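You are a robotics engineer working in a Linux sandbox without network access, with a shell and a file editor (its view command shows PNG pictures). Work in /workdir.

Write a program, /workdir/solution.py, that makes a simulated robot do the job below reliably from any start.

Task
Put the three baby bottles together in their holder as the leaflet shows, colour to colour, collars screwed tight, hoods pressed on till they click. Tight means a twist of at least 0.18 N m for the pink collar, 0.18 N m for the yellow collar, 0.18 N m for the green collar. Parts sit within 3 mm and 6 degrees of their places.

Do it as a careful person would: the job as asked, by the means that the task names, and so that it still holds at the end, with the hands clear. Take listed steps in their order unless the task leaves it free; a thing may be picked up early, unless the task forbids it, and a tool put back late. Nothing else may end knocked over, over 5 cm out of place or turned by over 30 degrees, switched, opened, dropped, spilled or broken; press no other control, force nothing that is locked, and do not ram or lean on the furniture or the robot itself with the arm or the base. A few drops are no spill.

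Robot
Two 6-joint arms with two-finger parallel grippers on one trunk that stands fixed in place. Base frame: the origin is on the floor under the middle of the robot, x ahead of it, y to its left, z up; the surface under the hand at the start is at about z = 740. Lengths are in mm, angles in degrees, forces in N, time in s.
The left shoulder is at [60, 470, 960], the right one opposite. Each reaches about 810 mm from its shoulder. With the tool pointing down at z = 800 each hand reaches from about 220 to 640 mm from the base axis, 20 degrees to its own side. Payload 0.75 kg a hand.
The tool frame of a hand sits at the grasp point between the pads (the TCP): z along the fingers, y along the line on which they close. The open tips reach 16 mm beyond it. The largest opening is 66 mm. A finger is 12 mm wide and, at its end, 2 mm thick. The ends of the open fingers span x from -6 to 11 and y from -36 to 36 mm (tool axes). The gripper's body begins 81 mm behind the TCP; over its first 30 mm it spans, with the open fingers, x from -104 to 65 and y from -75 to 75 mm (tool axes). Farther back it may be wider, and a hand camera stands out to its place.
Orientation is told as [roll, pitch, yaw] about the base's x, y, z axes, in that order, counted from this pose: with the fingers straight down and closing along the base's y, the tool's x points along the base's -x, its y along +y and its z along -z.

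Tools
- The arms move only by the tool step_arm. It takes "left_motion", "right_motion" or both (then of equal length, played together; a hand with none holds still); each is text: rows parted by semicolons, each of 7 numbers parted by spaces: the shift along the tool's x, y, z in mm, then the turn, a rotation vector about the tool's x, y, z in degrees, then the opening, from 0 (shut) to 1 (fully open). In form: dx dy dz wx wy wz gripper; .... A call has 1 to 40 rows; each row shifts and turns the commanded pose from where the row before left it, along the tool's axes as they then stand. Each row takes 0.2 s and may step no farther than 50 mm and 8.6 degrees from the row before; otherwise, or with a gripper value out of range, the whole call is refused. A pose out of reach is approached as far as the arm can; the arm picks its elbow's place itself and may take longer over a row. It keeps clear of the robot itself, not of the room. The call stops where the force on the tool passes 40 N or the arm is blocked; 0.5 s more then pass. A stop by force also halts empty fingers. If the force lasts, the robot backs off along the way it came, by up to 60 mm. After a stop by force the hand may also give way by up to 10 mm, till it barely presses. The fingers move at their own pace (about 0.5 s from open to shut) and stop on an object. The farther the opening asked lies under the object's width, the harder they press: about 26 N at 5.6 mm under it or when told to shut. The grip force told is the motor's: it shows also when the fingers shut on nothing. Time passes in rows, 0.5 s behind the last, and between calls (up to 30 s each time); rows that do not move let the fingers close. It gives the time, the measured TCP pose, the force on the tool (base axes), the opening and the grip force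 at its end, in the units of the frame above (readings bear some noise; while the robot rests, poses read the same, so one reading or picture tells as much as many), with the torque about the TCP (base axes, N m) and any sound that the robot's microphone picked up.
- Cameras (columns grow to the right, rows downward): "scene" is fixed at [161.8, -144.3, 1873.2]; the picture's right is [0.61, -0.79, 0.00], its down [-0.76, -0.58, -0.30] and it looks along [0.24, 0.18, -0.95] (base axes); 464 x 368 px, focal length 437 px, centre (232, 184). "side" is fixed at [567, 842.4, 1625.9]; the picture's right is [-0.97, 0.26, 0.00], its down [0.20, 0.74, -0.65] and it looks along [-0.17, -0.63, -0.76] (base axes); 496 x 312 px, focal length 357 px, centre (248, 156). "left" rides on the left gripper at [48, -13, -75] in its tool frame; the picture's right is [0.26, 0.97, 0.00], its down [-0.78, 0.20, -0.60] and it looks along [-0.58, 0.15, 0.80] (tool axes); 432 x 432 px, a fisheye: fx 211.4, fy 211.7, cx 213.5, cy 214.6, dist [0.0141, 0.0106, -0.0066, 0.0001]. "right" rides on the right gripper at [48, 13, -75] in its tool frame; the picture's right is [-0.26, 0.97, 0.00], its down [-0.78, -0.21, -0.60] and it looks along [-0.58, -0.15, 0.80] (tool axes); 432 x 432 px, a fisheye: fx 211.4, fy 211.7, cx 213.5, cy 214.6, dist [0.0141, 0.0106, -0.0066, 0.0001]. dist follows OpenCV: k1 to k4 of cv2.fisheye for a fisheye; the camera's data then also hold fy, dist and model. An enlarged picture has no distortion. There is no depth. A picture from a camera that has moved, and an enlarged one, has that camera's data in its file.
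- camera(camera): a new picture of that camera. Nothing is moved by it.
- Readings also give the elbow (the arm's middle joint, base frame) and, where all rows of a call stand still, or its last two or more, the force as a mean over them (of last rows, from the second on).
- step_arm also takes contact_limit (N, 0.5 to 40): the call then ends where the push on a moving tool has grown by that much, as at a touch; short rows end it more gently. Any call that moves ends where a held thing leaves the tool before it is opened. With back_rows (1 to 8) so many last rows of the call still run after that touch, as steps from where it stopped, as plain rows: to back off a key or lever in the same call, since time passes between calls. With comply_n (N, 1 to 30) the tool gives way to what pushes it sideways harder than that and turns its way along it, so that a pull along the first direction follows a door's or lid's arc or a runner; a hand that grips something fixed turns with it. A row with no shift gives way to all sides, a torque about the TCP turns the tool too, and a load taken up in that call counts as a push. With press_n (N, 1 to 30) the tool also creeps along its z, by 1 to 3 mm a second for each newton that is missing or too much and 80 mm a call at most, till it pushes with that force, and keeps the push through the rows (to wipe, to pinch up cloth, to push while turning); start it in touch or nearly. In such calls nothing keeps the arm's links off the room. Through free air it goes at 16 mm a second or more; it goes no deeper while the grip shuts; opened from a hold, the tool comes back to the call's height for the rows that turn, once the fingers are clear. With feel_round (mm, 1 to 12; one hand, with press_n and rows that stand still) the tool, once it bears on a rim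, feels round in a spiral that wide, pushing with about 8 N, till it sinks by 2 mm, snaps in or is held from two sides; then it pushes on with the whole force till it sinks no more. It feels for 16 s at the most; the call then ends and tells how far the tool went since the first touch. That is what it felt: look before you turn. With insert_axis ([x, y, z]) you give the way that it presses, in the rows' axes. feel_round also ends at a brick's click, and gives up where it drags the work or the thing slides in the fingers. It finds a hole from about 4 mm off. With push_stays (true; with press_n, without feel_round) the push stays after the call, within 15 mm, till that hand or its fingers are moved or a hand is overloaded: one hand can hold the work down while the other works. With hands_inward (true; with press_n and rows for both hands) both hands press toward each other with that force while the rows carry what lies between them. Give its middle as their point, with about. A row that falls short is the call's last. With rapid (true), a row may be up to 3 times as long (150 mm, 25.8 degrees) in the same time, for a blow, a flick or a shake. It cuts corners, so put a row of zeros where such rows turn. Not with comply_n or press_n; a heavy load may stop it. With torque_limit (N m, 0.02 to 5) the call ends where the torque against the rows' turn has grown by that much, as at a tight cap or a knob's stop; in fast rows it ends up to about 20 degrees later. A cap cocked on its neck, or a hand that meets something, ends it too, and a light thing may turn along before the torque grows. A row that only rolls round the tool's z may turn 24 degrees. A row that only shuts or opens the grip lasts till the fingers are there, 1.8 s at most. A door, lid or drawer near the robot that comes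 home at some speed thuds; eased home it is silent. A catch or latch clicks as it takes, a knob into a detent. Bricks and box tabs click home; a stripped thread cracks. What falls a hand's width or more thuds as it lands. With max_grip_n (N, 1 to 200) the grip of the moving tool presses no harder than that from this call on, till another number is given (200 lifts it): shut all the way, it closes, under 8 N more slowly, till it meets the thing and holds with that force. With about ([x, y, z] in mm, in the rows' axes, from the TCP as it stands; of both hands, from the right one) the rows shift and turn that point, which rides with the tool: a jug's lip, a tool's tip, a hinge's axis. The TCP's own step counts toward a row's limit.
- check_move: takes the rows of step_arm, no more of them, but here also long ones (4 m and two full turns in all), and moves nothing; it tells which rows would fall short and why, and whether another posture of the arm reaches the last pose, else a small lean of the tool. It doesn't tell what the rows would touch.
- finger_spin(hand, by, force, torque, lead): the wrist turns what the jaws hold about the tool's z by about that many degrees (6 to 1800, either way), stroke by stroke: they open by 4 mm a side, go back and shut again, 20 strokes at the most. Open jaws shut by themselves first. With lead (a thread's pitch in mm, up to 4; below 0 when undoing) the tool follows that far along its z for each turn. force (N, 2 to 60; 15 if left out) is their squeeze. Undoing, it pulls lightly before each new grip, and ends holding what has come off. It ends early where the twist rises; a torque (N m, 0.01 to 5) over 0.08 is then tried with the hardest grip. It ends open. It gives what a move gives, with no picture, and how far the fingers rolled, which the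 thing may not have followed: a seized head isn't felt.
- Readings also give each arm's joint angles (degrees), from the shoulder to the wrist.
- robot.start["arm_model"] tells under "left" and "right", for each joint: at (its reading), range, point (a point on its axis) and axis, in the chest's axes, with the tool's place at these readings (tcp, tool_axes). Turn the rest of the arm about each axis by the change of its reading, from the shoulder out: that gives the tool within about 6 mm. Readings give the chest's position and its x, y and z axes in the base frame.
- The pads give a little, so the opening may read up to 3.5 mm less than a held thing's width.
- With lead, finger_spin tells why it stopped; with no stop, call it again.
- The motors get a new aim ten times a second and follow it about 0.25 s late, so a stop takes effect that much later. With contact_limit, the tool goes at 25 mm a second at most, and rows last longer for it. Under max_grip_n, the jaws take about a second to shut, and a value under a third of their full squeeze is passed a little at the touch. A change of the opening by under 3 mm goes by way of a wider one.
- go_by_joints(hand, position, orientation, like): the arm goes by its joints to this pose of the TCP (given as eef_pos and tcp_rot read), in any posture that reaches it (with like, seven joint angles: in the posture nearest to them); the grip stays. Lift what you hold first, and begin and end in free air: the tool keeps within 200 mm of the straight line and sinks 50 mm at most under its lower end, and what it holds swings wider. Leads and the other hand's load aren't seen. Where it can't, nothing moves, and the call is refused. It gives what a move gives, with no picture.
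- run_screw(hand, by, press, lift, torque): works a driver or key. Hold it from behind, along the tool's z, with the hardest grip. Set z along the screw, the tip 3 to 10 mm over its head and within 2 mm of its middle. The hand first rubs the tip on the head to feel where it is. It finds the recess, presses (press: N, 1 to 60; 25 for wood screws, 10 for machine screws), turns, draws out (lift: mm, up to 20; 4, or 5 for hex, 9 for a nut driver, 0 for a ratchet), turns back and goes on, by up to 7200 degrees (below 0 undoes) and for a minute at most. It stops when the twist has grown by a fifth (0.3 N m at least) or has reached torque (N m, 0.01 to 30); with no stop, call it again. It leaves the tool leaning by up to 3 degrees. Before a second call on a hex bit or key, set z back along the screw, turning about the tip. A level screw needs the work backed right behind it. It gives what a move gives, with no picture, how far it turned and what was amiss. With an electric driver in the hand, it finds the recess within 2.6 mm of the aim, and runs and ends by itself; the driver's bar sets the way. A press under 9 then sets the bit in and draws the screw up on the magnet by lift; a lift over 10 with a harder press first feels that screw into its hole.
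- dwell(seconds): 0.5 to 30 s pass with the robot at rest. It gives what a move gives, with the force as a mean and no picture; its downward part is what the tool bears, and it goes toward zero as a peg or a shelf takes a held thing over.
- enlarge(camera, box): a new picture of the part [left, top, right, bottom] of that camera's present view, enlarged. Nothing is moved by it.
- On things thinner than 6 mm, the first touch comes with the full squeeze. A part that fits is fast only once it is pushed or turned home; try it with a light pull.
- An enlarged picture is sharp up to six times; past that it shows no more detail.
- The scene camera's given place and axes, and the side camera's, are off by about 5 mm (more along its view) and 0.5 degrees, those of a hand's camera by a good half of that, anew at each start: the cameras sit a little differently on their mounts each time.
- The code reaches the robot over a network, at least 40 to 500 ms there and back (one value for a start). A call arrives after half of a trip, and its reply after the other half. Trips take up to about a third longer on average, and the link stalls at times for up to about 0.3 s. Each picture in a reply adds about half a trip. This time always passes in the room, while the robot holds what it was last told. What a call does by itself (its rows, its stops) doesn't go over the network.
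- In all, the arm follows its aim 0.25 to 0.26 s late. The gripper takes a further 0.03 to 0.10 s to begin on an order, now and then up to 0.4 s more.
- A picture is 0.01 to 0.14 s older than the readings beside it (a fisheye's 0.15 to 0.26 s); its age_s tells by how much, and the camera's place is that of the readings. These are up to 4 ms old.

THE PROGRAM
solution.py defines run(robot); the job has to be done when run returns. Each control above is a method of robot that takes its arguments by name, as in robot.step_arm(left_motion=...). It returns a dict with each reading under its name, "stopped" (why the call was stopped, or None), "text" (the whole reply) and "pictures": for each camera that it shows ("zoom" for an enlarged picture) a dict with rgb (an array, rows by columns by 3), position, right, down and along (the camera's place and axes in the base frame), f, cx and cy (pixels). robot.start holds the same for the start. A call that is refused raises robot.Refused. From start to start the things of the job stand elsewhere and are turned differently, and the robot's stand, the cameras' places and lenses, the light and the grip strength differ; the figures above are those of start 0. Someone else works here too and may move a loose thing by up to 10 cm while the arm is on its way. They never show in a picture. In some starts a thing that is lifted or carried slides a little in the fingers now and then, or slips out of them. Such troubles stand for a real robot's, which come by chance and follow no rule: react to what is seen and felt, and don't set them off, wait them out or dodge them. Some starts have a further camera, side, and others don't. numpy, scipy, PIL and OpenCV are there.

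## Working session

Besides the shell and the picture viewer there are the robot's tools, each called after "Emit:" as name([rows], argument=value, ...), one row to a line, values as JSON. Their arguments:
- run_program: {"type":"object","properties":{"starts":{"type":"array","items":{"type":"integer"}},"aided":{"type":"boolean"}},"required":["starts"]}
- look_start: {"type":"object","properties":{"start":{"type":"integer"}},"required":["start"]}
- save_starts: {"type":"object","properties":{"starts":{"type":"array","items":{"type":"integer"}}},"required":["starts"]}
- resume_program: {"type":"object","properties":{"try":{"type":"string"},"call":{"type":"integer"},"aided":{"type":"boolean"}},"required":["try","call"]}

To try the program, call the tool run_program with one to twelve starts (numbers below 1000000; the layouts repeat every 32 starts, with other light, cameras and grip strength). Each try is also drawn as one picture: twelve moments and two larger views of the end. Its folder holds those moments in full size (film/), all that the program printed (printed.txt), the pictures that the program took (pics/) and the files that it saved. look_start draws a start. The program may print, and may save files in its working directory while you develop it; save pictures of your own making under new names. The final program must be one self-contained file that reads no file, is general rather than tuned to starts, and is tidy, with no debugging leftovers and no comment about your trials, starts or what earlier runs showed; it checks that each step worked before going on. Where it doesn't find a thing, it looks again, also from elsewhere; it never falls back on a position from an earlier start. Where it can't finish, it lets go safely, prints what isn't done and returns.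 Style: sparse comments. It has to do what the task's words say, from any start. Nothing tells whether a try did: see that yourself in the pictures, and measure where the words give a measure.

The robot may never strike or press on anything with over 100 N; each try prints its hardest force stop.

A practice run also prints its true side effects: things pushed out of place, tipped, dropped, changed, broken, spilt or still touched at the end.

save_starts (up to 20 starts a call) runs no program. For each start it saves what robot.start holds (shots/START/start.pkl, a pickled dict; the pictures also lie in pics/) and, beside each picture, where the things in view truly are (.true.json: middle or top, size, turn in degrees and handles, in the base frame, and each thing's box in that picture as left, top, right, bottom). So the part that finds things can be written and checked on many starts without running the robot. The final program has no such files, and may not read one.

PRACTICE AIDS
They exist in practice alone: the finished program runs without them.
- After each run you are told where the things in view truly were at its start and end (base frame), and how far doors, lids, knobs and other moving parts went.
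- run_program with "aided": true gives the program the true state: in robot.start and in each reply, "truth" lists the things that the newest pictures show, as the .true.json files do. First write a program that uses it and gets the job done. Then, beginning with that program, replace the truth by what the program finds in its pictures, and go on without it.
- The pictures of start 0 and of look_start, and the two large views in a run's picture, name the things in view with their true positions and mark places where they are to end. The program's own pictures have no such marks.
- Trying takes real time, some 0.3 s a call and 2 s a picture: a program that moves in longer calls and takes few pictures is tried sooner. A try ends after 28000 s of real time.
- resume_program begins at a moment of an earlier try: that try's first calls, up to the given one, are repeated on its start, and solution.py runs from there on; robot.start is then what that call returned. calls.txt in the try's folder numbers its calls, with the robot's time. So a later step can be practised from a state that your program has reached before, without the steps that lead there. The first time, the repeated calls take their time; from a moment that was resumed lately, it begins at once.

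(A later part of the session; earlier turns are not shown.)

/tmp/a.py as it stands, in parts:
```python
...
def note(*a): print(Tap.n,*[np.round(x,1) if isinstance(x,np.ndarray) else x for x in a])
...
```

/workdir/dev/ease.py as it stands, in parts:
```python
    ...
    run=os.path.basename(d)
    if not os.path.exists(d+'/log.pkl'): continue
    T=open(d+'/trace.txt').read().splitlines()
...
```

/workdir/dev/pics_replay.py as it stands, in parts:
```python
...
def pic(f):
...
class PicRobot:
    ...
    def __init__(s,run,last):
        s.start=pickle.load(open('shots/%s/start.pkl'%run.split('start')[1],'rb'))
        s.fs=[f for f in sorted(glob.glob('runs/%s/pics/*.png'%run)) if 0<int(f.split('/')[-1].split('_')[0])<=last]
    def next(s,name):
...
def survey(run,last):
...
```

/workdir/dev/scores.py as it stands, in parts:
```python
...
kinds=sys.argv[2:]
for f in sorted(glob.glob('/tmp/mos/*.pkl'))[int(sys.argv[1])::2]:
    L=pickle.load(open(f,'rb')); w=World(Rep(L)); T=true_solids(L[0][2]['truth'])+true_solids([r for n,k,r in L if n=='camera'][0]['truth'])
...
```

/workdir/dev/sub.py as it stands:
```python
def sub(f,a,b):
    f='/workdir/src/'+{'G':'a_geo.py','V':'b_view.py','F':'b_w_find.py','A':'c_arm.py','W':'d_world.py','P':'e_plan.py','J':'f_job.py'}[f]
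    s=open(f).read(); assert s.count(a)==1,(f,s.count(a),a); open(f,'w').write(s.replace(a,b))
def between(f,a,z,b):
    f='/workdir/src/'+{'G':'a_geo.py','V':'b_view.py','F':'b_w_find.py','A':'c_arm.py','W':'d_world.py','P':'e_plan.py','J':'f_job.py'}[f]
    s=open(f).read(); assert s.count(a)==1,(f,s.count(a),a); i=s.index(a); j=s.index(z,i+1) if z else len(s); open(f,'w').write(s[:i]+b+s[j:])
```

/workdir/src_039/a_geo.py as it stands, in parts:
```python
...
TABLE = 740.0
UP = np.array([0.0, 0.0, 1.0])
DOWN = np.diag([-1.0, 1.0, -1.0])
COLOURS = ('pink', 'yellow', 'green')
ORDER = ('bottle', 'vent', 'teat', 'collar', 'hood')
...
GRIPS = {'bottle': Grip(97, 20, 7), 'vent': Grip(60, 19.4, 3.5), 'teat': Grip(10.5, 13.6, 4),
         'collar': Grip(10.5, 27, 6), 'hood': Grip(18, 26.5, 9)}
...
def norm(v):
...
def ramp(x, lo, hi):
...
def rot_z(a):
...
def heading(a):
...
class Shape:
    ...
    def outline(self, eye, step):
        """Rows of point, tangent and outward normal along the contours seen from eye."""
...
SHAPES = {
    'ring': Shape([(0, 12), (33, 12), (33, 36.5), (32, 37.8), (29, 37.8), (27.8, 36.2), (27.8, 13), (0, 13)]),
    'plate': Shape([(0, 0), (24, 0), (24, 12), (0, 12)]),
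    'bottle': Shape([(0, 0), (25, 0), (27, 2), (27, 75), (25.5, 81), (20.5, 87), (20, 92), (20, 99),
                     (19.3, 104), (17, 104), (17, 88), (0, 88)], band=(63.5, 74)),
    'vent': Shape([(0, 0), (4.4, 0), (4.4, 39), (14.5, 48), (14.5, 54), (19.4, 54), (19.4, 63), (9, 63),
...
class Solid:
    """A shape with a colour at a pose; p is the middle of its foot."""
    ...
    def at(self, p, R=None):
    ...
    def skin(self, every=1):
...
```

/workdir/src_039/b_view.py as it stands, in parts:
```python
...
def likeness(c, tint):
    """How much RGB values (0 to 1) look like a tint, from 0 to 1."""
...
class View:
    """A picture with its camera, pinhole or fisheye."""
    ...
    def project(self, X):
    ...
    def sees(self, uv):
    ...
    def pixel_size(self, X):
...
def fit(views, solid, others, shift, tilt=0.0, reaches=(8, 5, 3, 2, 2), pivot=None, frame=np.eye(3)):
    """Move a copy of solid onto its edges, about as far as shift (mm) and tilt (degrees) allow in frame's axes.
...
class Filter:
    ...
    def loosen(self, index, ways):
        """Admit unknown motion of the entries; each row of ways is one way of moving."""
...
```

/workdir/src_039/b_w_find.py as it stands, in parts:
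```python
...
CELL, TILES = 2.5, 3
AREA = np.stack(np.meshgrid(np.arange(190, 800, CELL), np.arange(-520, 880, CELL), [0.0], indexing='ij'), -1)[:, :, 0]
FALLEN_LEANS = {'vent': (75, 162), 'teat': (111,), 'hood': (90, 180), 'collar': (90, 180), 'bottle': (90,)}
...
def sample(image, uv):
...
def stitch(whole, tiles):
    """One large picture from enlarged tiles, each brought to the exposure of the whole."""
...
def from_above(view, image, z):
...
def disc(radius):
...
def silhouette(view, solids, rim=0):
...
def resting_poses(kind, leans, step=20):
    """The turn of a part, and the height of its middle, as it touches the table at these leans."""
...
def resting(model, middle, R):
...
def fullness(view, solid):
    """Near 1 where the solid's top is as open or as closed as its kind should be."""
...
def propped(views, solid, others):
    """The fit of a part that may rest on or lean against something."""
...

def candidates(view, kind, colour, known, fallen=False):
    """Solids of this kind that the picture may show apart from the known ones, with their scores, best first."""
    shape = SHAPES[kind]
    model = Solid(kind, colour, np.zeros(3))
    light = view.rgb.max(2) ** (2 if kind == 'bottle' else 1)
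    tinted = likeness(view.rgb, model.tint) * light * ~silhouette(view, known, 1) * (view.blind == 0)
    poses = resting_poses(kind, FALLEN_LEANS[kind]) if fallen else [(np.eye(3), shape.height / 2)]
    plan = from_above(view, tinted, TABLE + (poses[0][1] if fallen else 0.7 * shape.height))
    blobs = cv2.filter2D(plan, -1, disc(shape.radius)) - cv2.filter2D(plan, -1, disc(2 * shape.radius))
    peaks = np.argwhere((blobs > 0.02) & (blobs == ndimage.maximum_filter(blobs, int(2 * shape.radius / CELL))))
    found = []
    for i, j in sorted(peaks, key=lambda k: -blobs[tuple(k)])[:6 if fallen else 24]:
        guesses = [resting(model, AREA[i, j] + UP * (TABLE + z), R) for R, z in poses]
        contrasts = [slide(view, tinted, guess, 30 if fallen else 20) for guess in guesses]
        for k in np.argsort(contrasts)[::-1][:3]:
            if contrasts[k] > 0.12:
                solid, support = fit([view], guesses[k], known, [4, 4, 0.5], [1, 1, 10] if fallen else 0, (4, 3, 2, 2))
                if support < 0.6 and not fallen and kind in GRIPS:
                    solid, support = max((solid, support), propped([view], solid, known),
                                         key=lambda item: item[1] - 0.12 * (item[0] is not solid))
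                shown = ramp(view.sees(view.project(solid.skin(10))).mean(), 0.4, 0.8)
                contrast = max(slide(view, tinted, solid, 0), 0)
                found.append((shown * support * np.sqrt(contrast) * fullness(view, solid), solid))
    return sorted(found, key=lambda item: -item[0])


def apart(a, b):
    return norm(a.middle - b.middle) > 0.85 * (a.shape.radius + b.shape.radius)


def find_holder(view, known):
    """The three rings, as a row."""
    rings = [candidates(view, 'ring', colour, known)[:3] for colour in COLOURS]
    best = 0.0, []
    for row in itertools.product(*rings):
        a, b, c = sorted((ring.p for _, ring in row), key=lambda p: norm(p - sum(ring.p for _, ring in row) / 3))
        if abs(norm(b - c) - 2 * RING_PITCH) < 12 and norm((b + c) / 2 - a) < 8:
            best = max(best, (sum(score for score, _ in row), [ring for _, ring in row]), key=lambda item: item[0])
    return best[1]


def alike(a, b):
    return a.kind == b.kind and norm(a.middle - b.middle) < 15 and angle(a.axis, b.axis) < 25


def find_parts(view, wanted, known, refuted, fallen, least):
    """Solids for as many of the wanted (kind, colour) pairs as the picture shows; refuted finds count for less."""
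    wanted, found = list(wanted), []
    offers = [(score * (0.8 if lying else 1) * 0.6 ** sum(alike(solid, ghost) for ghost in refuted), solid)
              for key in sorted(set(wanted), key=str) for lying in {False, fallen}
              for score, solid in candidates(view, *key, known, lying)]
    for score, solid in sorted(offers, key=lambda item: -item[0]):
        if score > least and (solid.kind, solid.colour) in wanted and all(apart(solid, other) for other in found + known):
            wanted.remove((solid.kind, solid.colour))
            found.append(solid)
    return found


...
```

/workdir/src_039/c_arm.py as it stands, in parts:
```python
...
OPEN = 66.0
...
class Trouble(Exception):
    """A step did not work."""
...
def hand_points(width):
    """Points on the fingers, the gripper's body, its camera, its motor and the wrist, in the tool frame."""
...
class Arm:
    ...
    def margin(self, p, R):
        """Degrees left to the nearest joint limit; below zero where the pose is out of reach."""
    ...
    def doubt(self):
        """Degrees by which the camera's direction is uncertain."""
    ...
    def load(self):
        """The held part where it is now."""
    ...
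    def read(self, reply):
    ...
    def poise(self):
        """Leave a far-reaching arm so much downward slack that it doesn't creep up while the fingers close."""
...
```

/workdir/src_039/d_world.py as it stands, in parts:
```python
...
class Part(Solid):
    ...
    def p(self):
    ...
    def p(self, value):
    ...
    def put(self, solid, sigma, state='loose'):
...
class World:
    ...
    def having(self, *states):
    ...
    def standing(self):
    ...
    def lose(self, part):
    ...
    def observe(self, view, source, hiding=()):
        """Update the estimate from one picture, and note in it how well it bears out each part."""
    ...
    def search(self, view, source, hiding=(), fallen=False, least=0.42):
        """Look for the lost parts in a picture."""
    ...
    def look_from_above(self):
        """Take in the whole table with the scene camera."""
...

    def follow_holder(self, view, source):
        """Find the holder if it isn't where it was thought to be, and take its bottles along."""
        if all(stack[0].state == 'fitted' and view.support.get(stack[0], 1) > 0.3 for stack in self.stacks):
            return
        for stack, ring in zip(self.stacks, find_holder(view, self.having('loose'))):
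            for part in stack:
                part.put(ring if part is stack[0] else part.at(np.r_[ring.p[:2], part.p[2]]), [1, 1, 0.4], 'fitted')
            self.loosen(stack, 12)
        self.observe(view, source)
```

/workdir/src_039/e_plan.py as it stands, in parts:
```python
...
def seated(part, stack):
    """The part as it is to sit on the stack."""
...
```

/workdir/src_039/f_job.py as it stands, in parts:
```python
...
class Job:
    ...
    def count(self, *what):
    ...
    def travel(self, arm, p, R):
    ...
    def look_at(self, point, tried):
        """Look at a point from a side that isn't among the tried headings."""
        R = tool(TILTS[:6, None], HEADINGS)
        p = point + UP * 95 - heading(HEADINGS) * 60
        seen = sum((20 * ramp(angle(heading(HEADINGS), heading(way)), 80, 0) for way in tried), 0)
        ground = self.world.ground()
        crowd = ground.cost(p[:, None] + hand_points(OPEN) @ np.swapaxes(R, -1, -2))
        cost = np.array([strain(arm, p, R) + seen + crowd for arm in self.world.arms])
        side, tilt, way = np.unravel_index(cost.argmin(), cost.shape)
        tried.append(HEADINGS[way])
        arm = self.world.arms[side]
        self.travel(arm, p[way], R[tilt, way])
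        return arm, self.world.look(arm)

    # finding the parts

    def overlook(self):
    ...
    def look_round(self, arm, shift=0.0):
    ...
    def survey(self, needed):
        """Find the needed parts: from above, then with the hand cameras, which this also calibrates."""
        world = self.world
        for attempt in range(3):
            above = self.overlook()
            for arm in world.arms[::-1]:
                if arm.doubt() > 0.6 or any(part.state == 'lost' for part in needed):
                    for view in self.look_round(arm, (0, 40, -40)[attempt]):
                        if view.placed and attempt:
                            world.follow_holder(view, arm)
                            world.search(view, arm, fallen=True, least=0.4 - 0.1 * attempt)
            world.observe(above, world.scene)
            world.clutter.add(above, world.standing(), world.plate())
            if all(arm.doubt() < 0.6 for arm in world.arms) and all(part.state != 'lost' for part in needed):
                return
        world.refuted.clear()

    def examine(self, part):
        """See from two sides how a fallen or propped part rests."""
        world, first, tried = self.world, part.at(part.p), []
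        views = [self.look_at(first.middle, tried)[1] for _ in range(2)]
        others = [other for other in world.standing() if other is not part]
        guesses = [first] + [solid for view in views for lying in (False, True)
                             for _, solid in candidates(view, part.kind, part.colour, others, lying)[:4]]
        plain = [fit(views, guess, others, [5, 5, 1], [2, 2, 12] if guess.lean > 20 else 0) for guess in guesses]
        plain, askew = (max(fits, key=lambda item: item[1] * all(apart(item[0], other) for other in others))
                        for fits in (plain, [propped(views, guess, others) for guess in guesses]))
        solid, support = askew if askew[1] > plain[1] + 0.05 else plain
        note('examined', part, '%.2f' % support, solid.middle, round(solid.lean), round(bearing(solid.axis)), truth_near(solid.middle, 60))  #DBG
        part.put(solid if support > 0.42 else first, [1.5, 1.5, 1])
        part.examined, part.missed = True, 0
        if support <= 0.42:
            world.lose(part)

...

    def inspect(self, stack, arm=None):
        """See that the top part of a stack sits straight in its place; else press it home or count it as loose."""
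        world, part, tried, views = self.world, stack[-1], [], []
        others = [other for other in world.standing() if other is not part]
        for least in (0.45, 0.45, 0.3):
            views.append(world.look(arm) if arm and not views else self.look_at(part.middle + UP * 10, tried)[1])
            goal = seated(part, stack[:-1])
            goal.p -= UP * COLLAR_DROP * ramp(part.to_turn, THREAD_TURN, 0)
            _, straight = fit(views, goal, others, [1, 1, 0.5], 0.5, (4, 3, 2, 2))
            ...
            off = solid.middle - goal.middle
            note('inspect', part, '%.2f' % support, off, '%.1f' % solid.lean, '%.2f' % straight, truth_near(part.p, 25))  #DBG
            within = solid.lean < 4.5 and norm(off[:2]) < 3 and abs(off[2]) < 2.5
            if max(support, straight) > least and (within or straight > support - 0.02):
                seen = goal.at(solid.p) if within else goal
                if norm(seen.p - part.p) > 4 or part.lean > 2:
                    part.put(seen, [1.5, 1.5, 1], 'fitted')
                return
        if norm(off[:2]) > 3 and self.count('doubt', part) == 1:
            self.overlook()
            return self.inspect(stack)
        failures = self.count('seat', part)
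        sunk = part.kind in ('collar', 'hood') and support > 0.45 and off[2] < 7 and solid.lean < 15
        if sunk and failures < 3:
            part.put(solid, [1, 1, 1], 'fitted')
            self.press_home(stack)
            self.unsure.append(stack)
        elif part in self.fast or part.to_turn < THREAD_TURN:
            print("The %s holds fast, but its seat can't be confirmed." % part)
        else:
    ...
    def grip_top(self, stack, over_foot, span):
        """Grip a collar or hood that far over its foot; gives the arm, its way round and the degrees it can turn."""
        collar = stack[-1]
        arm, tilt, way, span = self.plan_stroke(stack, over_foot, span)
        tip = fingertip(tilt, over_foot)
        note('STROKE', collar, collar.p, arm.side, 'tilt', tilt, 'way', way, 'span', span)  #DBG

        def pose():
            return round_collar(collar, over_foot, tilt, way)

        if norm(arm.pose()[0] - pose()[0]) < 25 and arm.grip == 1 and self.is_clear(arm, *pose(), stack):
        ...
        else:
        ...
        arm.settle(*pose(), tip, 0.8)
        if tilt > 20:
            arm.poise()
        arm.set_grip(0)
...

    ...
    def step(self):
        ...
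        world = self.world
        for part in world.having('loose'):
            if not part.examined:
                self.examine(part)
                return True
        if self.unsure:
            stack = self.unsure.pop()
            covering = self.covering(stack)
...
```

```bash
cd /workdir; cat > dev/mosaics.py <<'E'
# cache first mosaics of all runs and the true start places per layout
exec(open('/workdir/dev/pics_replay.py').read())
os.makedirs('/tmp/mos',exist_ok=True)
truth={}
def add(layout,ts):
    T=truth.setdefault(layout,[])
    for t in ts:
        if not any(t['name']==u['name'] and norm(np.subtract(t['centre'],u['centre']))<20 for u in T): T.append(t)
for f in glob.glob('shots/*/pics/*.true.json'):
    d=json.load(open(f)); add(int(f.split('/')[1])%32,[v for k,v in d.items() if isinstance(v,list)][0])
seen=set()
for d in sorted(glob.glob('runs/0*_start*'))[::-1]:
    run=d.split('/')[1]; n=int(run.split('start')[1]) if run.split('start')[1].isdigit() else None
    if n is None or n in seen: continue
    if os.path.exists(d+'/log.pkl'):
        with open(d+'/log.pkl','rb') as f:
            try:
                for _ in range(14): add(n%32,pickle.load(f)[2].get('truth') or [])
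            except EOFError: pass
    fs=[f for f in sorted(glob.glob(d+'/pics/*.png')) if not f.split('/')[-1].startswith('000')][:10]
    if len(fs)==10 and 'scene' in fs[0] and all('zoom' in f for f in fs[1:]):
        seen.add(n); pickle.dump(stitch(pic(fs[0]),[pic(f) for f in fs[1:]]),open('/tmp/mos/%d.pkl'%n,'wb'))
pickle.dump(truth,open('/tmp/mos/truth','wb'))
print(len(seen),{k:sum('feeding' in t['name'] for t in v) for k,v in sorted(truth.items())})
X=np.array([t['centre'] for v in truth.values() for t in v if any(k in t['name'] for k in ORDER) and 'brush' not in t['name']]); print(X.min(0),X.max(0))
E
OMP_NUM_THREADS=1 python3 dev/mosaics.py; df -h /tmp | tail -1
```

```text
137 {0: 3, 1: 3, 2: 3, 3: 3, 4: 3, 5: 3, 6: 3, 7: 3, 8: 3, 9: 3, 10: 3, 11: 3, 12: 3, 13: 3, 14: 3, 15: 3, 17: 3, 18: 3, 20: 3, 21: 3, 22: 3}
[ 222. -356.  752.] [719. 762. 792.]
/dev/vda        252G   23G   59G  28% /
```

```bash
cd /workdir; python3 - <<'E'
import pickle
T=pickle.load(open('/tmp/mos/truth','rb'))
for k,v in T.items():
    for t in v:
        if (t['centre'][0]<285 or t['centre'][1]>660): print(k,t['name'],t['centre'])
E
python3 - <<'E'
exec(open('/workdir/dev/sub.py').read())
between('F','def slide(view','def fullness(','''def contrast_at(view, tinted, solid, others, shifts):
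    """How well the solid's outline parts the tint from the rest at each of these shifts."""
    X, uv, n = view.outline(solid, others)
    if len(X) < 12:
        return np.zeros(len(shifts))
    moved = view.project(solid.middle + shifts)[:, None] - view.project(solid.middle) + uv
    depth = max(1.2, 2.5 / view.pixel_size(solid.middle))
    inner, outer = sample(tinted, moved - depth * n), sample(tinted, moved + depth * n)
    return ((inner - outer) / (inner + outer + 0.15)).mean(1)


def level_shifts(reach, step):
    steps = np.arange(-reach, reach + 1, step)
    return np.array(list(itertools.product(steps, steps, [0.0])))


def slide(view, tinted, solid, reach=20.0):
    """Shift solid on the table to where its contrast is best, and give that."""
    shifts = level_shifts(reach, 2.5)
    contrast = contrast_at(view, tinted, solid, [], shifts)
    solid.p = solid.p + shifts[contrast.argmax()]
    return contrast.max()


''')
E
sed -n '/^SHAPES/,/^}/p' src/a_geo.py | grep -A2 bottle; cat > /tmp/c.py <<'E'
exec(open('/workdir/dev/pics_replay.py').read())
T=pickle.load(open('/tmp/mos/truth','rb'))
def mouths(view, known):
    grey = np.log(view.rgb.mean(2) + 0.05)
    edges = np.minimum(np.hypot(*np.gradient(cv2.GaussianBlur(grey, (0, 0), 0.7))), 0.08)
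    plan = from_above(view, cv2.GaussianBlur(edges * ~silhouette(view, known, 1), (0, 0), 1), TABLE + SHAPES['bottle'].height)
    r = norm(level_shifts(30, CELL)).reshape(25, 25)
    ring, rest = (np.abs(r - 18.5) < 2.5).astype(np.float32), ((r < 13) | (np.abs(r - 27) < 3)).astype(np.float32)
    return cv2.filter2D(plan, -1, ring / ring.sum() - rest / rest.sum())
for n in map(int,sys.argv[1:]):
    view=View(pickle.load(open('/tmp/mos/%d.pkl'%n,'rb')))
    rings=find_holder(view,[]); H=[t for t in T.get(n%32,[]) if 'holder' in t['name']]
    if not H or not rings: continue
    off=np.mean([r.p for r in rings],0)[:2]-H[0]['centre'][:2]
    B=[np.array(t['centre'][:2])+off for t in T[n%32] if 'feeding' in t['name']]
    m=mouths(view,rings); m[AREA[...,0]<250]=0
    peaks = np.argwhere((m > 0.005) & (m == ndimage.maximum_filter(m, 16)))
    tinted = likeness(view.rgb, 'white') * view.rgb.max(2)**2
    out=[]
    for i,j in sorted(peaks,key=lambda k:-m[tuple(k)])[:8]:
        s,sup=fit([view],Solid('bottle',None,AREA[i,j]+UP*TABLE),rings,[4,4,0.5],0,(4,3,2,2))
        out.append('%s%d/%d/%d'%('*' if min(norm(b-s.p[:2]) for b in B)<12 else '',m[i,j]*1000,sup*100,slide(view,tinted,s,0)*100))
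    print(n,' '.join(out),flush=True)
E
export OMP_NUM_THREADS=1; time python3 /tmp/c.py 362 360 358 364 365 369 370 374 352 357 359 242 166 230 238 239
```

```text
3 yellow-banded feeding bottle [467.0, 762.0, 792.0]
5 vent tube [283.0, 421.0, 774.0]
5 teat [284.0, -9.0, 759.0]
14 pink-banded feeding bottle [256.0, 256.0, 792.0]
14 pink hood [267.0, -45.0, 764.0]
11 pink-banded feeding bottle [284.0, 266.0, 792.0]
11 teat [284.0, -120.0, 759.0]
12 pink-banded feeding bottle [514.0, 678.0, 792.0]
21 pink collar [281.0, -301.0, 752.0]
21 yellow collar [277.0, 118.0, 752.0]
20 vent tube [347.0, 711.0, 774.0]
20 teat [264.0, 211.0, 759.0]
20 yellow-banded feeding bottle [222.0, 426.0, 792.0]
20 teat [269.0, -61.0, 759.0]
    'bottle': Shape([(0, 0), (25, 0), (27, 2), (27, 75), (25.5, 81), (20.5, 87), (20, 92), (20, 99),
                     (19.3, 104), (17, 104), (17, 88), (0, 88)], band=(63.5, 74)),
    'vent': Shape([(0, 0), (4.4, 0), (4.4, 39), (14.5, 48), (14.5, 54), (19.4, 54), (19.4, 63), (9, 63),
362 *41/62/22 *39/57/21 *37/81/46 29/26/16 28/6/0 25/1/0 24/14/-3 24/28/17
360 *32/87/62 31/3/4 30/1/0 *29/88/50 29/1/0 28/1/0 27/4/1 *26/89/51
358 *31/89/59 *31/87/52 *28/88/47 28/4/1 26/1/0 25/1/1 24/1/0 24/35/26
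364 *34/92/53 *32/89/52 31/37/26 *30/89/48 27/6/1 27/7/2 24/34/20 23/1/0
365 *37/85/32 *34/84/35 29/7/-4 25/1/-1 *25/83/47 25/0/0 24/3/-1 23/1/0
369 *34/84/49 *33/91/59 *29/87/47 28/4/1 27/4/1 26/1/0 25/1/0 22/4/3
370 *46/91/54 *40/85/53 *40/90/61 32/2/0 31/3/3 29/1/0 28/5/2 26/17/6
374 *34/88/40 31/1/0 30/1/0 30/1/0 27/26/8 26/18/5 26/12/3 25/14/2
352 *37/68/21 *31/81/39 *29/79/34 29/7/-2 26/4/0 26/12/-2 25/33/17 24/1/-3
357 30/1/0 30/1/0 30/2/0 *25/89/53 25/10/-2 *24/82/50 23/4/0 23/5/4
359 *31/88/42 *31/88/46 29/1/0 29/1/0 28/1/0 27/8/0 *25/86/49 24/5/-1
242 *41/82/31 *37/72/25 *34/88/42 27/31/14 25/0/0 24/27/8 23/3/2 23/1/-1
166 *35/86/53 *28/94/56 *26/81/56 25/1/0 24/7/-1 23/1/0 23/1/0 23/7/0
230 29/10/-1 28/9/2 *28/87/56 27/0/0 *27/88/64 *26/78/57 25/4/1 25/5/0
238 *33/88/58 32/1/0 31/13/5 31/2/1 30/1/0 29/1/0 29/3/0 *26/87/55
239 29/0/0 *29/90/47 *29/77/46 *28/88/52 28/4/-1 28/1/0 27/10/5 26/6/0
real	0m20.702s
user	0m20.505s
sys	0m0.189s
```

```bash
cd /workdir; cat > /tmp/d.py <<'E'
exec(open('/workdir/dev/pics_replay.py').read())
P=hand_points(OPEN); out=[]
for d in sorted(glob.glob('runs/03[1-8]_start*')):
    run=d.split('/')[1]
    if not os.path.exists(d+'/log.pkl'): continue
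    best=(999,)
    for i,(n,k,r) in enumerate(load(run)):
        if n!='step_arm': continue
        for s in ('left','right'):
            if s+'_motion' in k:
                R = Rotation.from_euler('xyz', r[s + '_tcp_rot'], degrees=True).as_matrix() @ DOWN
                X=np.array(r[s+'_eef_pos'])+P@R.T
                c=np.maximum(X[:,0]-190,X[:,2]-860)
                best=min(best,(round(c.min()),X[c.argmin()].round().tolist(),run,i))
    out.append(best)
for o in sorted(out)[:8]: print(o)
# the plate's front edge from two scene cameras
for n,px in ((362,[(995,140),(10,410),(985,180)]),):
    v=View(pickle.load(open('/tmp/mos/%d.pkl'%n,'rb')))
    for u in px:
        ray=v.R@np.r_[(np.array(u)-v.c)/v.f,1]
        print(u,[ (v.p+ray*(z-v.p[2])/ray[2]).round().tolist() for z in (800,850,900)])
s=pickle.load(open('shots/362/start.pkl','rb')); print(s['arm_model']['left']['point'],s['chest position'])
E
OMP_NUM_THREADS=1 python3 /tmp/d.py; for f in $(ls runs/039_start362/pics/*_right.json | sort | sed -n '7,80p'); do python3 -c "
import json,sys; d=json.load(open('$f')); 
if d['position'][2]<990: print('$f'[-14:-11], [round(x) for x in d['position']], [round(x,2) for x in d['along']],end='; ')"; done
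```

```text
(-30, [102.0, 90.0, 830.0], '033_start165', 109)
(-28, [154.0, 47.0, 832.0], '035_start203', 259)
(-20, [170.0, -64.0, 836.0], '032_start17', 508)
(-18, [172.0, -108.0, 841.0], '032_start50', 162)
(-15, [175.0, 777.0, 841.0], '038_start276', 136)
(-7, [183.0, -24.0, 846.0], '038_start270', 528)
(-5, [185.0, -44.0, 821.0], '032_start54', 225)
(-5, [185.0, -43.0, 836.0], '032_start22', 232)
(995, 140) [[129.0, 618.0, 800.0], [162.0, 592.0, 850.0], [195.0, 567.0, 900.0]]
(10, 410) [[130.0, -300.0, 800.0], [163.0, -278.0, 850.0], [195.0, -257.0, 900.0]]
(985, 180) [[168.0, 592.0, 800.0], [199.0, 568.0, 850.0], [230.0, 543.0, 900.0]]
[[60.0, 470.0, -48.0], [60.0, 470.0, 0.0], [60.0, 470.0, 0.0], [137.6, 430.0, 293.1], [314.8, 338.7, 309.8], [403.4, 293.0, 318.1], [402.0, 293.9, 213.4]] [0.0, -0.0, 959.9]
073 [282, -35, 924] [-0.2, 0.75, -0.63]; 087 [283, -37, 923] [-0.19, 0.75, -0.63]; 341 [588, -18, 886] [0.99, 0.09, 0.1]; 343 [583, 14, 901] [0.99, -0.07, 0.15]; 369 [592, -72, 938] [0.77, 0.64, -0.02]; 385 [672, -297, 946] [0.97, 0.21, -0.1]; 521 [684, -339, 898] [0.95, -0.16, -0.26]; 523 [673, -300, 949] [0.97, 0.21, -0.1]; 
```

```bash
cd /workdir; python3 - <<'E'
exec(open('/workdir/dev/sub.py').read())
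between('F','def candidates(view','def apart(','''def peaks_of(plan, least, spacing, count):
    """The places on the table where a plan peaks, highest first."""
    peaks = (plan > least) & (plan == ndimage.maximum_filter(plan, int(spacing / CELL)))
    return AREA[peaks][np.argsort(-plan[peaks], kind='stable')[:count]]


def mouths(view, free):
    """Places where a bottle's rim may show; its edges stay visible where sheen makes the table as white as the wall."""
    grey = cv2.GaussianBlur(np.log(view.rgb.mean(2) + 0.05), (0, 0), 0.7)
    edges = cv2.GaussianBlur(np.minimum(np.hypot(*np.gradient(grey)), 0.08) * free, (0, 0), 1)
    r = norm(level_shifts(30, CELL)).reshape(25, 25)
    rim, rest = np.abs(r - 18.5) < 2.5, (r < 13) | (np.abs(r - 27) < 3)
    plan = from_above(view, edges, TABLE + SHAPES['bottle'].height)
    return peaks_of(cv2.filter2D(plan, -1, rim / rim.sum() - rest / rest.sum()), 0.01, 40, 12)


def rating(view, tinted, solid, support):
    """How surely the picture shows the solid."""
    shown = ramp(view.sees(view.project(solid.skin(10))).mean(), 0.4, 0.8)
    contrast = max(slide(view, tinted, solid, 0), 0)
    if solid.kind == 'bottle':
        # a sunlit floor is white too
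        around = view.project(solid.middle + heading(np.arange(0, 360, 15)) * (solid.shape.span + 10))
        shown *= ramp(np.mean(sample(view.rgb, around[None])[0].min(1) > 0.9), 0.45, 0.25)
        contrast = max(contrast, min(2.5 * contrast, 0.5 * ramp(support, 0.4, 0.6)))
    return shown * support * np.sqrt(contrast) * fullness(view, solid)


def candidates(view, kind, colour, known, fallen=False):
    """Solids of this kind that the picture may show apart from the known ones, with their scores, best first."""
    shape = SHAPES[kind]
    model = Solid(kind, colour, np.zeros(3))
    free = ~silhouette(view, known, 1) & (view.blind == 0)
    tinted = likeness(view.rgb, model.tint) * view.rgb.max(2) ** (2 if kind == 'bottle' else 1) * free
    poses = resting_poses(kind, FALLEN_LEANS[kind]) if fallen else [(np.eye(3), shape.height / 2)]
    plan = from_above(view, tinted, TABLE + (poses[0][1] if fallen else 0.7 * shape.height))
    blobs = cv2.filter2D(plan, -1, disc(shape.radius)) - cv2.filter2D(plan, -1, disc(2 * shape.radius))
    places = [(place, 30 if fallen else 20) for place in peaks_of(blobs, 0.02, 2 * shape.radius, 6 if fallen else 24)]
    if kind == 'bottle' and not fallen:
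        places += [(place, 0) for place in mouths(view, free)]
    found = []
    for place, reach in places:
        guesses = [resting(model, place + UP * (TABLE + z), R) for R, z in poses]
        contrasts = [slide(view, tinted, guess, reach) for guess in guesses]
        for k in np.argsort(contrasts)[::-1][:3]:
            if contrasts[k] > (0.12 if reach else 0.04):
                solid, support = fit([view], guesses[k], known, [4, 4, 0.5], [1, 1, 10] if fallen else 0, (4, 3, 2, 2))
                if support < 0.6 and reach and not fallen and kind in GRIPS:
                    solid, support = max((solid, support), propped([view], solid, known),
                                         key=lambda item: item[1] - 0.12 * (item[0] is not solid))
                found.append((rating(view, tinted, solid, support), solid))
    return sorted(found, key=lambda item: -item[0])


''')
sub('F','''def alike(a, b):''','''def slid_holder(view, stacks, others):
    """The rings of a filled holder, if a small slide and turn lays all its outlines clearly better over their colours."""
    spokes = np.array([stack[0].p for stack in stacks])
    spokes -= spokes.mean(0)
    swings = spokes @ rot_z(np.arange(-14, 15, 2)) - spokes
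    shifts = (level_shifts(30, 3)[:, None, None] + swings).reshape(-1, len(stacks), 3)
    score = np.mean([contrast_at(view, likeness(view.rgb, part.tint), part, others, shifts[:, i])
                     for i, stack in enumerate(stacks) for part in stack], 0)
    note('slid', shifts[score.argmax()].round(0).tolist(), '%.2f %.2f' % (score.max(), score[len(score) // 2]))  #DBG
    if score.max() < max(1.15 * score[len(score) // 2], 0.15):
        return []
    return [stack[0].at(stack[0].p + shift) for stack, shift in zip(stacks, shifts[score.argmax()])]


def alike(a, b):''')
E
cat > /tmp/e.py <<'E'
exec(open('/workdir/dev/pics_replay.py').read())
T=pickle.load(open('/tmp/mos/truth','rb'))
ns=sorted(int(f.split('/')[-1][:-4]) for f in glob.glob('/tmp/mos/*.pkl'))[int(sys.argv[1])::2]
for n in ns:
    view=View(pickle.load(open('/tmp/mos/%d.pkl'%n,'rb')))
    rings=find_holder(view,[]); H=[t for t in T.get(n%32,[]) if 'holder' in t['name']]
    if not rings: print(n,'no rings'); continue
    C=candidates(view,'bottle',None,rings)
    if not H:
        F=[]
        for s,so in C:
            if all(apart(so,o) for _,o in F): F.append((s,so))
        S=[s for s,_ in F]+[0]*4; print(n,'%.2f %.2f ?'%(S[2],S[3]),flush=True); continue
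    off=np.mean([r.p for r in rings],0)[:2]-H[0]['centre'][:2]
    B=[np.array(t['centre'][:2])+off for t in T[n%32] if 'feeding' in t['name']]
    true=[max([s for s,so in C if norm(b-so.p[:2])<15]+[0]) for b in B]
    false=max([s for s,so in C if min(norm(b-so.p[:2]) for b in B)>40]+[0])
    print(n,'%.2f %.2f'%(min(true),false),flush=True)
E
export OMP_NUM_THREADS=1 OPENBLAS_NUM_THREADS=1; time ( python3 /tmp/e.py 0 > /tmp/e0.txt 2>&1 & python3 /tmp/e.py 1 > /tmp/e1.txt 2>&1; wait ); echo lowest true; cat /tmp/e0.txt /tmp/e1.txt | sort -k2 -n | head -14 | tr '\n' ';'; echo; echo highest false; cat /tmp/e0.txt /tmp/e1.txt | sort -k3 -n -r | head -10 | tr '\n' ';'
```

```text
lowest true
              ~~~^^^^^^^^^^^^^^^^^^^^^^^;              ~~~^^^^^^^^^^^^^^^^^^^^^^^;       ~~~~~~^^^^^^^^^^^^^^^^^^^^^^^^^^^^^^^^^^^^^^^^^^^^^^^^^^^^^^^^^^^^^^^^^;       ~~~~~~^^^^^^^^^^^^^^^^^^^^^^^^^^^^^^^^^^^^^^^^^^^^^^^^^^^^^^^^^^^^^^^^^;    ns=sorted(int(f.split('/')[-1][:-4]) for f in glob.glob('/tmp/mos/*.pkl'))[int(sys.argv[1])::2];    ns=sorted(int(f.split('/')[-1][:-4]) for f in glob.glob('/tmp/mos/*.pkl'))[int(sys.argv[1])::2];    ns=sorted(int(f.split('/')[-1][:-4]) for f in glob.glob('/tmp/mos/*.pkl'))[int(sys.argv[1])::2];    ns=sorted(int(f.split('/')[-1][:-4]) for f in glob.glob('/tmp/mos/*.pkl'))[int(sys.argv[1])::2];  File "/tmp/e.py", line 3, in <genexpr>;  File "/tmp/e.py", line 3, in <genexpr>;  File "/tmp/e.py", line 3, in <module>;  File "/tmp/e.py", line 3, in <module>;Traceback (most recent call last):;Traceback (most recent call last):;
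highest false
ValueError: invalid literal for int() with base 10: '025_start42';ValueError: invalid literal for int() with base 10: '025_start42';Traceback (most recent call last):;Traceback (most recent call last):;  File "/tmp/e.py", line 3, in <module>;  File "/tmp/e.py", line 3, in <module>;  File "/tmp/e.py", line 3, in <genexpr>;  File "/tmp/e.py", line 3, in <genexpr>;    ns=sorted(int(f.split('/')[-1][:-4]) for f in glob.glob('/tmp/mos/*.pkl'))[int(sys.argv[1])::2];    ns=sorted(int(f.split('/')[-1][:-4]) for f in glob.glob('/tmp/mos/*.pkl'))[int(sys.argv[1])::2];
real	0m0.695s
user	0m0.783s
sys	0m0.221s
```

```bash
cd /workdir; rm -f /tmp/mos/*start*.pkl; ls /tmp/mos | grep -v '^[0-9]*\.pkl$'; export OMP_NUM_THREADS=1 OPENBLAS_NUM_THREADS=1; time ( python3 /tmp/e.py 0 > /tmp/e0.txt 2>&1 & python3 /tmp/e.py 1 > /tmp/e1.txt 2>&1; wait ); echo lowest true; cat /tmp/e0.txt /tmp/e1.txt | sort -k2 -n | head -14 | tr '\n' ';'; echo; echo highest false; cat /tmp/e0.txt /tmp/e1.txt | sort -k3 -n -r | head -10 | tr '\n' ';'
```

```text
truth
lowest true
140 0.00 0.23;27 no rings;42 0.32 0.12;362 0.38 0.12;229 0.45 0.19;64 0.45 0.18;135 0.46 0.17;138 0.47 0.16;2 0.47 0.32;352 0.48 0.27;79 0.49 0.15;40 0.50 0.15;136 0.51 0.15;242 0.51 0.30;
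highest false
43 0.55 0.39;198 0.57 0.35;24 0.57 0.34 ?;2 0.47 0.32;37 0.61 0.30;246 0.62 0.30;244 0.60 0.30;242 0.51 0.30;6 0.55 0.28;278 0.57 0.28;
real	2m17.524s
user	4m27.744s
sys	0m0.803s
```

```bash
cd /workdir; export OMP_NUM_THREADS=1; sed 's/^ns=.*/ns=[140,43,198,24,2,42,37]/' /tmp/e.py > /tmp/e2.py; echo old; SRC=src_039 python3 /tmp/e2.py | tr '\n' ';'; cat >> /tmp/e2.py <<'E'
    print([(round(float(s),2),so.p[:2].round().tolist()) for s,so in C[:7]],[b.round().tolist() for b in B])
E
echo; sed -i 's/^ns=.*/ns=[140,43,198]/' /tmp/e2.py; python3 /tmp/e2.py; python3 - <<'E'
import pickle
from PIL import Image
W=Image.new('RGB',(1392,552))
for i,n in enumerate((140,27)): W.paste(Image.fromarray(pickle.load(open('/tmp/mos/%d.pkl'%n,'rb'))['rgb']).resize((696,552)),(696*i,0))
W.save('/tmp/m.png')
E
```

```text
old
140 0.00 0.23;43 0.53 0.28;198 0.57 0.28;24 0.56 0.31 ?;2 0.34 0.30;42 0.00 0.12;37 0.59 0.30;
140 0.00 0.23
[(0.5, [455.0, 404.0]), (0.5, [455.0, 404.0]), (0.37, [525.0, 684.0]), (0.23, [710.0, 395.0]), (0.15, [773.0, 403.0]), (0.13, [760.0, 47.0]), (0.13, [721.0, 330.0])] [[519.0, 685.0], [450.0, 594.0], [452.0, 404.0]]
43 0.55 0.39
[(0.59, [617.0, 491.0]), (0.59, [617.0, 491.0]), (0.56, [424.0, 443.0]), (0.56, [424.0, 443.0]), (0.55, [277.0, 273.0]), (0.55, [277.0, 273.0]), (0.39, [508.0, 358.0])] [[276.0, 272.0], [421.0, 442.0], [612.0, 491.0]]
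198 0.57 0.35
[(0.63, [500.0, 583.0]), (0.63, [500.0, 583.0]), (0.62, [341.0, 299.0]), (0.62, [341.0, 299.0]), (0.57, [669.0, 346.0]), (0.57, [669.0, 346.0]), (0.35, [571.0, 348.0])] [[669.0, 348.0], [498.0, 584.0], [340.0, 298.0]]
```

View /tmp/m.png

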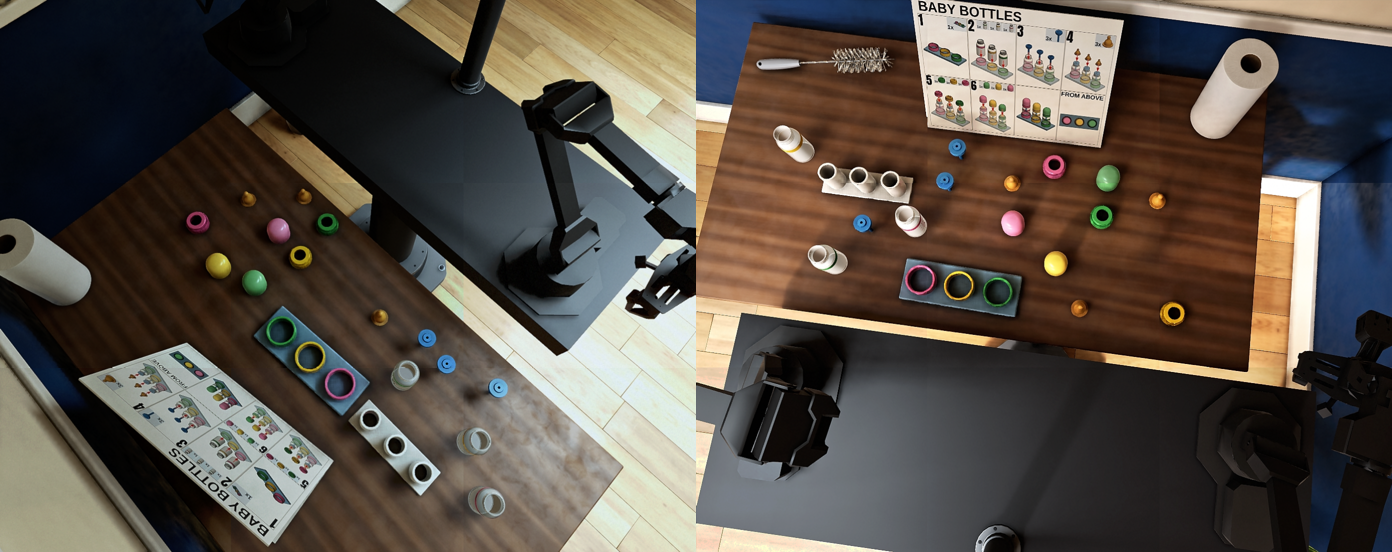

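```bash
cd /workdir; ls -d runs/*_start27; cat > /tmp/g.py <<'E'
exec(open('/workdir/dev/pics_replay.py').read())
d=pickle.load(open('/tmp/mos/27.pkl','rb')); view=View(d); print({k:v for k,v in d.items() if k!='rgb'})
for c in COLOURS: print(c,[(round(float(s),2),so.p.round().tolist()) for s,so in candidates(view,'ring',c,[])[:4]])
E
OMP_NUM_THREADS=1 python3 /tmp/g.py; SRC=src_039 OMP_NUM_THREADS=1 python3 /tmp/g.py | tail -3; for r in $(ls -d runs/*_start27); do head -c 600 $r/printed.txt; done
```

```text
runs/030_start27
{'position': [168.8, -33.9, 1895.6], 'right': [0.1434, -0.9897, 0.0], 'down': [-0.9763, -0.1415, -0.1639], 'along': [0.1622, 0.0235, -0.9865], 'f': 1018.8000000000001, 'cx': 696.0, 'cy': 552.0, 'age_s': 0.065}
pink [(0.82, [306.0, 265.0, 740.0]), (0.11, [470.0, 75.0, 740.0]), (0.1, [620.0, 1.0, 740.0]), (0.07, [448.0, 326.0, 740.0])]
yellow [(0.09, [390.0, -36.0, 740.0]), (0.09, [292.0, -515.0, 740.0]), (0.09, [324.0, -311.0, 740.0]), (0.07, [170.0, 131.0, 740.0])]
green [(0.59, [302.0, 90.0, 740.0]), (0.12, [602.0, -128.0, 740.0]), (0.1, [514.0, -125.0, 740.0]), (0.07, [739.0, 66.0, 740.0])]
pink [(0.82, [306.0, 265.0, 740.0]), (0.11, [470.0, 75.0, 740.0]), (0.1, [620.0, 1.0, 740.0]), (0.07, [448.0, 326.0, 740.0])]
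yellow [(0.09, [390.0, -36.0, 740.0]), (0.09, [292.0, -515.0, 740.0]), (0.09, [324.0, -311.0, 740.0]), (0.07, [170.0, 131.0, 740.0])]
green [(0.59, [302.0, 90.0, 740.0]), (0.12, [602.0, -128.0, 740.0]), (0.1, [514.0, -125.0, 740.0]), (0.07, [739.0, 66.0, 740.0])]
All three bottles are assembled.
```

```bash
cd /workdir; python3 - <<'E'
exec(open('/workdir/dev/sub.py').read())
sub('F','0.5 * ramp(support, 0.4, 0.6)','0.5 * ramp(support, 0.48, 0.6)')
sub('F','''    """The three rings, as a row."""
    rings = [candidates(view, 'ring', colour, known)[:3] for colour in COLOURS]
''','''    """The three rings, as a row; any two also tell where to look for the third."""
    rings = [candidates(view, 'ring', colour, known)[:3] for colour in COLOURS]
    for k, colour in enumerate(COLOURS):
        for (_, a), (_, b) in zip(rings[k - 1][:1], rings[k - 2][:1]):
            for p in ((a.p + b.p) / 2, 2 * a.p - b.p, 2 * b.p - a.p):
                ring, support = fit([view], Solid('ring', colour, p), known, [2, 2, 0.5], 0, (4, 3, 2, 2))
                rings[k] += [(0.4 * support, ring)] * int(support > 0.5)
''')
between('W','    def follow_holder(self',None,'''    def follow_holder(self, view, source):
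        """Find the holder if it isn't where it was thought to be, and take its bottles along."""
        support = min(view.support.get(stack[0], 1) * (stack[0].state == 'fitted') for stack in self.stacks)
        rings = find_holder(view, self.having('loose')) if support <= 0.3 else []
        if not rings and source is self.scene and max(map(len, self.stacks)) > 1:
            rings = slid_holder(view, self.stacks, self.standing())
        for stack, ring in zip(self.stacks, rings):
            for part in stack:
                part.put(ring if part is stack[0] else part.at(np.r_[ring.p[:2], part.p[2]]), [1, 1, 0.4], 'fitted')
            self.loosen(stack, 12)
        if rings:
            self.observe(view, source)
''')
sub('J','''        for attempt in range(3):
            above = self.overlook()
            for arm in world.arms[::-1]:
                if arm.doubt() > 0.6 or any(part.state == 'lost' for part in needed):
                    for view in self.look_round(arm, (0, 40, -40)[attempt]):
                        if view.placed and attempt:
                            world.follow_holder(view, arm)
                            world.search(view, arm, fallen=True, least=0.4 - 0.1 * attempt)
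''','''        for shift, least in ((0, None), (50, 0.42), (-40, 0.3), (90, 0.2)):
            above = self.overlook()
            for arm in world.arms[::-1]:
                if arm.doubt() > 0.6 or any(part.state == 'lost' for part in needed):
                    for view in self.look_round(arm, shift):
                        if view.placed and least:
                            world.follow_holder(view, arm)
                            world.search(view, arm, fallen=True, least=least)
''')
sub('F','''        if score > least and (solid.kind, solid.colour) in wanted and all(apart(solid, other) for other in found + known):
''','''        sure = score > max(least, 0.42 * (view.pixel_size(solid.middle) > 1.8))
        if sure and (solid.kind, solid.colour) in wanted and all(apart(solid, other) for other in found + known):
''')
sub('J','''        arm = self.world.arms[side]
        self.travel(arm, p[way], R[tilt, way])
''','''        arm = self.world.arms[side]
        if arm.margin(p[way], R[tilt, way]) < -10:
            raise Trouble('no hand gets near enough for a look')
        self.travel(arm, p[way], R[tilt, way])
''')
sub('J','''        world, first, tried = self.world, part.at(part.p), []
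        views = [self.look_at(first.middle, tried)[1] for _ in range(2)]
''','''        world, first, tried = self.world, part.at(part.p), []
        try:
            views = [self.look_at(first.middle, tried)[1] for _ in range(2)]
        except Trouble:
            world.lose(part)
            raise
''')
sub('J','''        for part in world.having('loose'):
            if not part.examined:
                self.examine(part)
''','''        for part in world.having('loose'):
            if not -10 < part.skin(3)[:, 2].min() - TABLE < 150:
                world.lose(part)
            elif not part.examined:
                self.examine(part)
''')
sub('J','''    def inspect(self, stack, arm=None):''','''    def inspect(self, stack, arm=None, again=False):''')
sub('J','''        if norm(off[:2]) > 3 and self.count('doubt', part) == 1:
            self.overlook()
            return self.inspect(stack)
''','''        if (norm(off[:2]) > 3 or support < 0.3) and not again and self.count('doubt', part) < 4:
            self.overlook()
            return self.inspect(stack, again=True)
''')
sub('J','''        if tilt > 20:
            arm.poise()''','''        if tilt > 20 and over_foot > 17:
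            arm.poise()''')
E
cat > /tmp/k.py <<'E'
# the filled holder in 360, believed at its first place
exec(open('/workdir/dev/pics_replay.py').read())
import time
sketch=lambda *a:None
def note(*a): print(Tap.n,*[np.round(x,1) if isinstance(x,np.ndarray) else x for x in a]) if Tap.n>300 else 0
job=survey('039_start360',38); w=job.world
print([s[0].p.round().tolist() for s in w.stacks])
for kind in ('bottle','vent','teat'):
    for s,p in zip(w.stacks,[p for p in w.parts if p.kind==kind]):
        p.put(seated(p,s),[1,1,1],'fitted'); s.append(p)
p=[p for p in w.parts if p.kind=='collar' and p.colour=='green'][0]; s=w.stacks[2]; p.put(seated(p,s),[1,1,1],'fitted'); s.append(p); p.p=p.p-UP*2
w.robot.fs=[f for f in sorted(glob.glob('runs/039_start360/pics/*.png')) if 326<=int(f.split('/')[-1].split('_')[0])<=335]*2
for _ in range(2):
    t=time.time(); w.look_from_above(); print(time.time()-t,[s[0].p.round().tolist() for s in w.stacks])
E
OMP_NUM_THREADS=1 python3 /tmp/k.py | cut -c1-220
```

```text
[[498.0, 187.0, 740.0], [502.0, 99.0, 740.0], [506.0, 11.0, 740.0]]
335 seen 0.5 True pr:19 yr:4 gr:3  b:70  b:62  b:10  v:1  v:19  t:64  t:21  t:19 pc:78 yc:70 gc:10 ph:100 yh:88 gh:100
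335 seen 0.5 True pr:86 yr:90 gr:90  b:74  b:73  b:89  v:2  v:15  t:64  t:61  t:81 pc:78 yc:70 gc:86 ph:100 yh:89 gh:100
2.5122432708740234 [[496.0, 187.0, 740.0], [507.0, 100.0, 740.0], [517.0, 12.0, 740.0]]
335 seen 0.5 True pr:86 yr:90 gr:90  b:74  b:74  b:91  v:2  v:10  t:64  t:61  t:81 pc:77 yc:70 gc:85 ph:100 yh:88 gh:100
335 slid [[0.0, 0.0, 0.0], [0.0, 0.0, 0.0], [0.0, 0.0, 0.0]] 0.48 0.48
2.5396580696105957 [[496.0, 187.0, 740.0], [507.0, 100.0, 740.0], [517.0, 12.0, 740.0]]
```

```bash
cd /workdir; cat >> /tmp/k.py <<'E'
print([(str(p),p.p.round().tolist()) for p in w.having('loose')])
E
echo old; SRC=src_039 OMP_NUM_THREADS=1 python3 /tmp/k.py | cut -c1-260; sed 's/^for _ in range(2):/find_holder=lambda *a:[]\nfor _ in range(1):/' /tmp/k.py > /tmp/k2.py; echo slid only; OMP_NUM_THREADS=1 python3 /tmp/k2.py | cut -c1-260
```

```text
old
[[498.0, 187.0, 740.0], [502.0, 99.0, 740.0], [506.0, 11.0, 740.0]]
335 seen 0.5 True pr:19 yr:4 gr:3  b:70  b:62  b:10  v:1  v:19  t:64  t:20  t:19 pc:78 yc:70 gc:11 ph:100 yh:88 gh:100
335 seen 0.5 True pr:21 yr:6 gr:3  b:73  b:70  b:75  v:3  v:23  t:64  t:60  t:20 pc:78 yc:71 gc:82 ph:100 yh:88 gh:100
2.2856156826019287 [[490.0, 182.0, 740.0], [492.0, 94.0, 740.0], [494.0, 6.0, 740.0]]
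335 seen 0.5 True pr:21 yr:7 gr:3  b:73  b:70  b:77  v:0  v:27  t:64  t:61  t:83 pc:78 yc:70 gc:85 ph:100 yh:89 gh:100
335 seen 0.5 True pr:21 yr:7 gr:3  b:72  b:69  b:77  v:0  v:27  t:64  t:61  t:83 pc:78 yc:71 gc:85 ph:100 yh:88 gh:100
2.4562735557556152 [[490.0, 182.0, 740.0], [491.0, 94.0, 740.0], [493.0, 6.0, 740.0]]
[('pink collar', [582.0, -252.0, 740.0]), ('yellow collar', [473.0, -214.0, 740.0]), ('pink hood', [352.0, -192.0, 739.0]), ('yellow hood', [427.0, -307.0, 740.0]), ('green hood', [477.0, -94.0, 739.0])]
slid only
[[498.0, 187.0, 740.0], [502.0, 99.0, 740.0], [506.0, 11.0, 740.0]]
335 seen 0.5 True pr:19 yr:4 gr:3  b:70  b:62  b:10  v:1  v:19  t:64  t:21  t:19 pc:78 yc:70 gc:10 ph:100 yh:88 gh:100
335 slid [[6.0, 3.0, 0.0], [9.0, 3.0, 0.0], [12.0, 3.0, 0.0]] 0.29 0.12
335 seen 0.5 True pr:85 yr:90 gr:90  b:74  b:75  b:89  v:2  v:15  t:63  t:61  t:81 pc:78 yc:70 gc:86 ph:100 yh:89 gh:100
3.375018358230591 [[496.0, 187.0, 740.0], [507.0, 100.0, 740.0], [517.0, 12.0, 740.0]]
[('pink collar', [595.0, -249.0, 740.0]), ('yellow collar', [484.0, -213.0, 740.0]), ('pink hood', [364.0, -193.0, 739.0]), ('yellow hood', [441.0, -307.0, 740.0]), ('green hood', [486.0, -94.0, 739.0])]
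```

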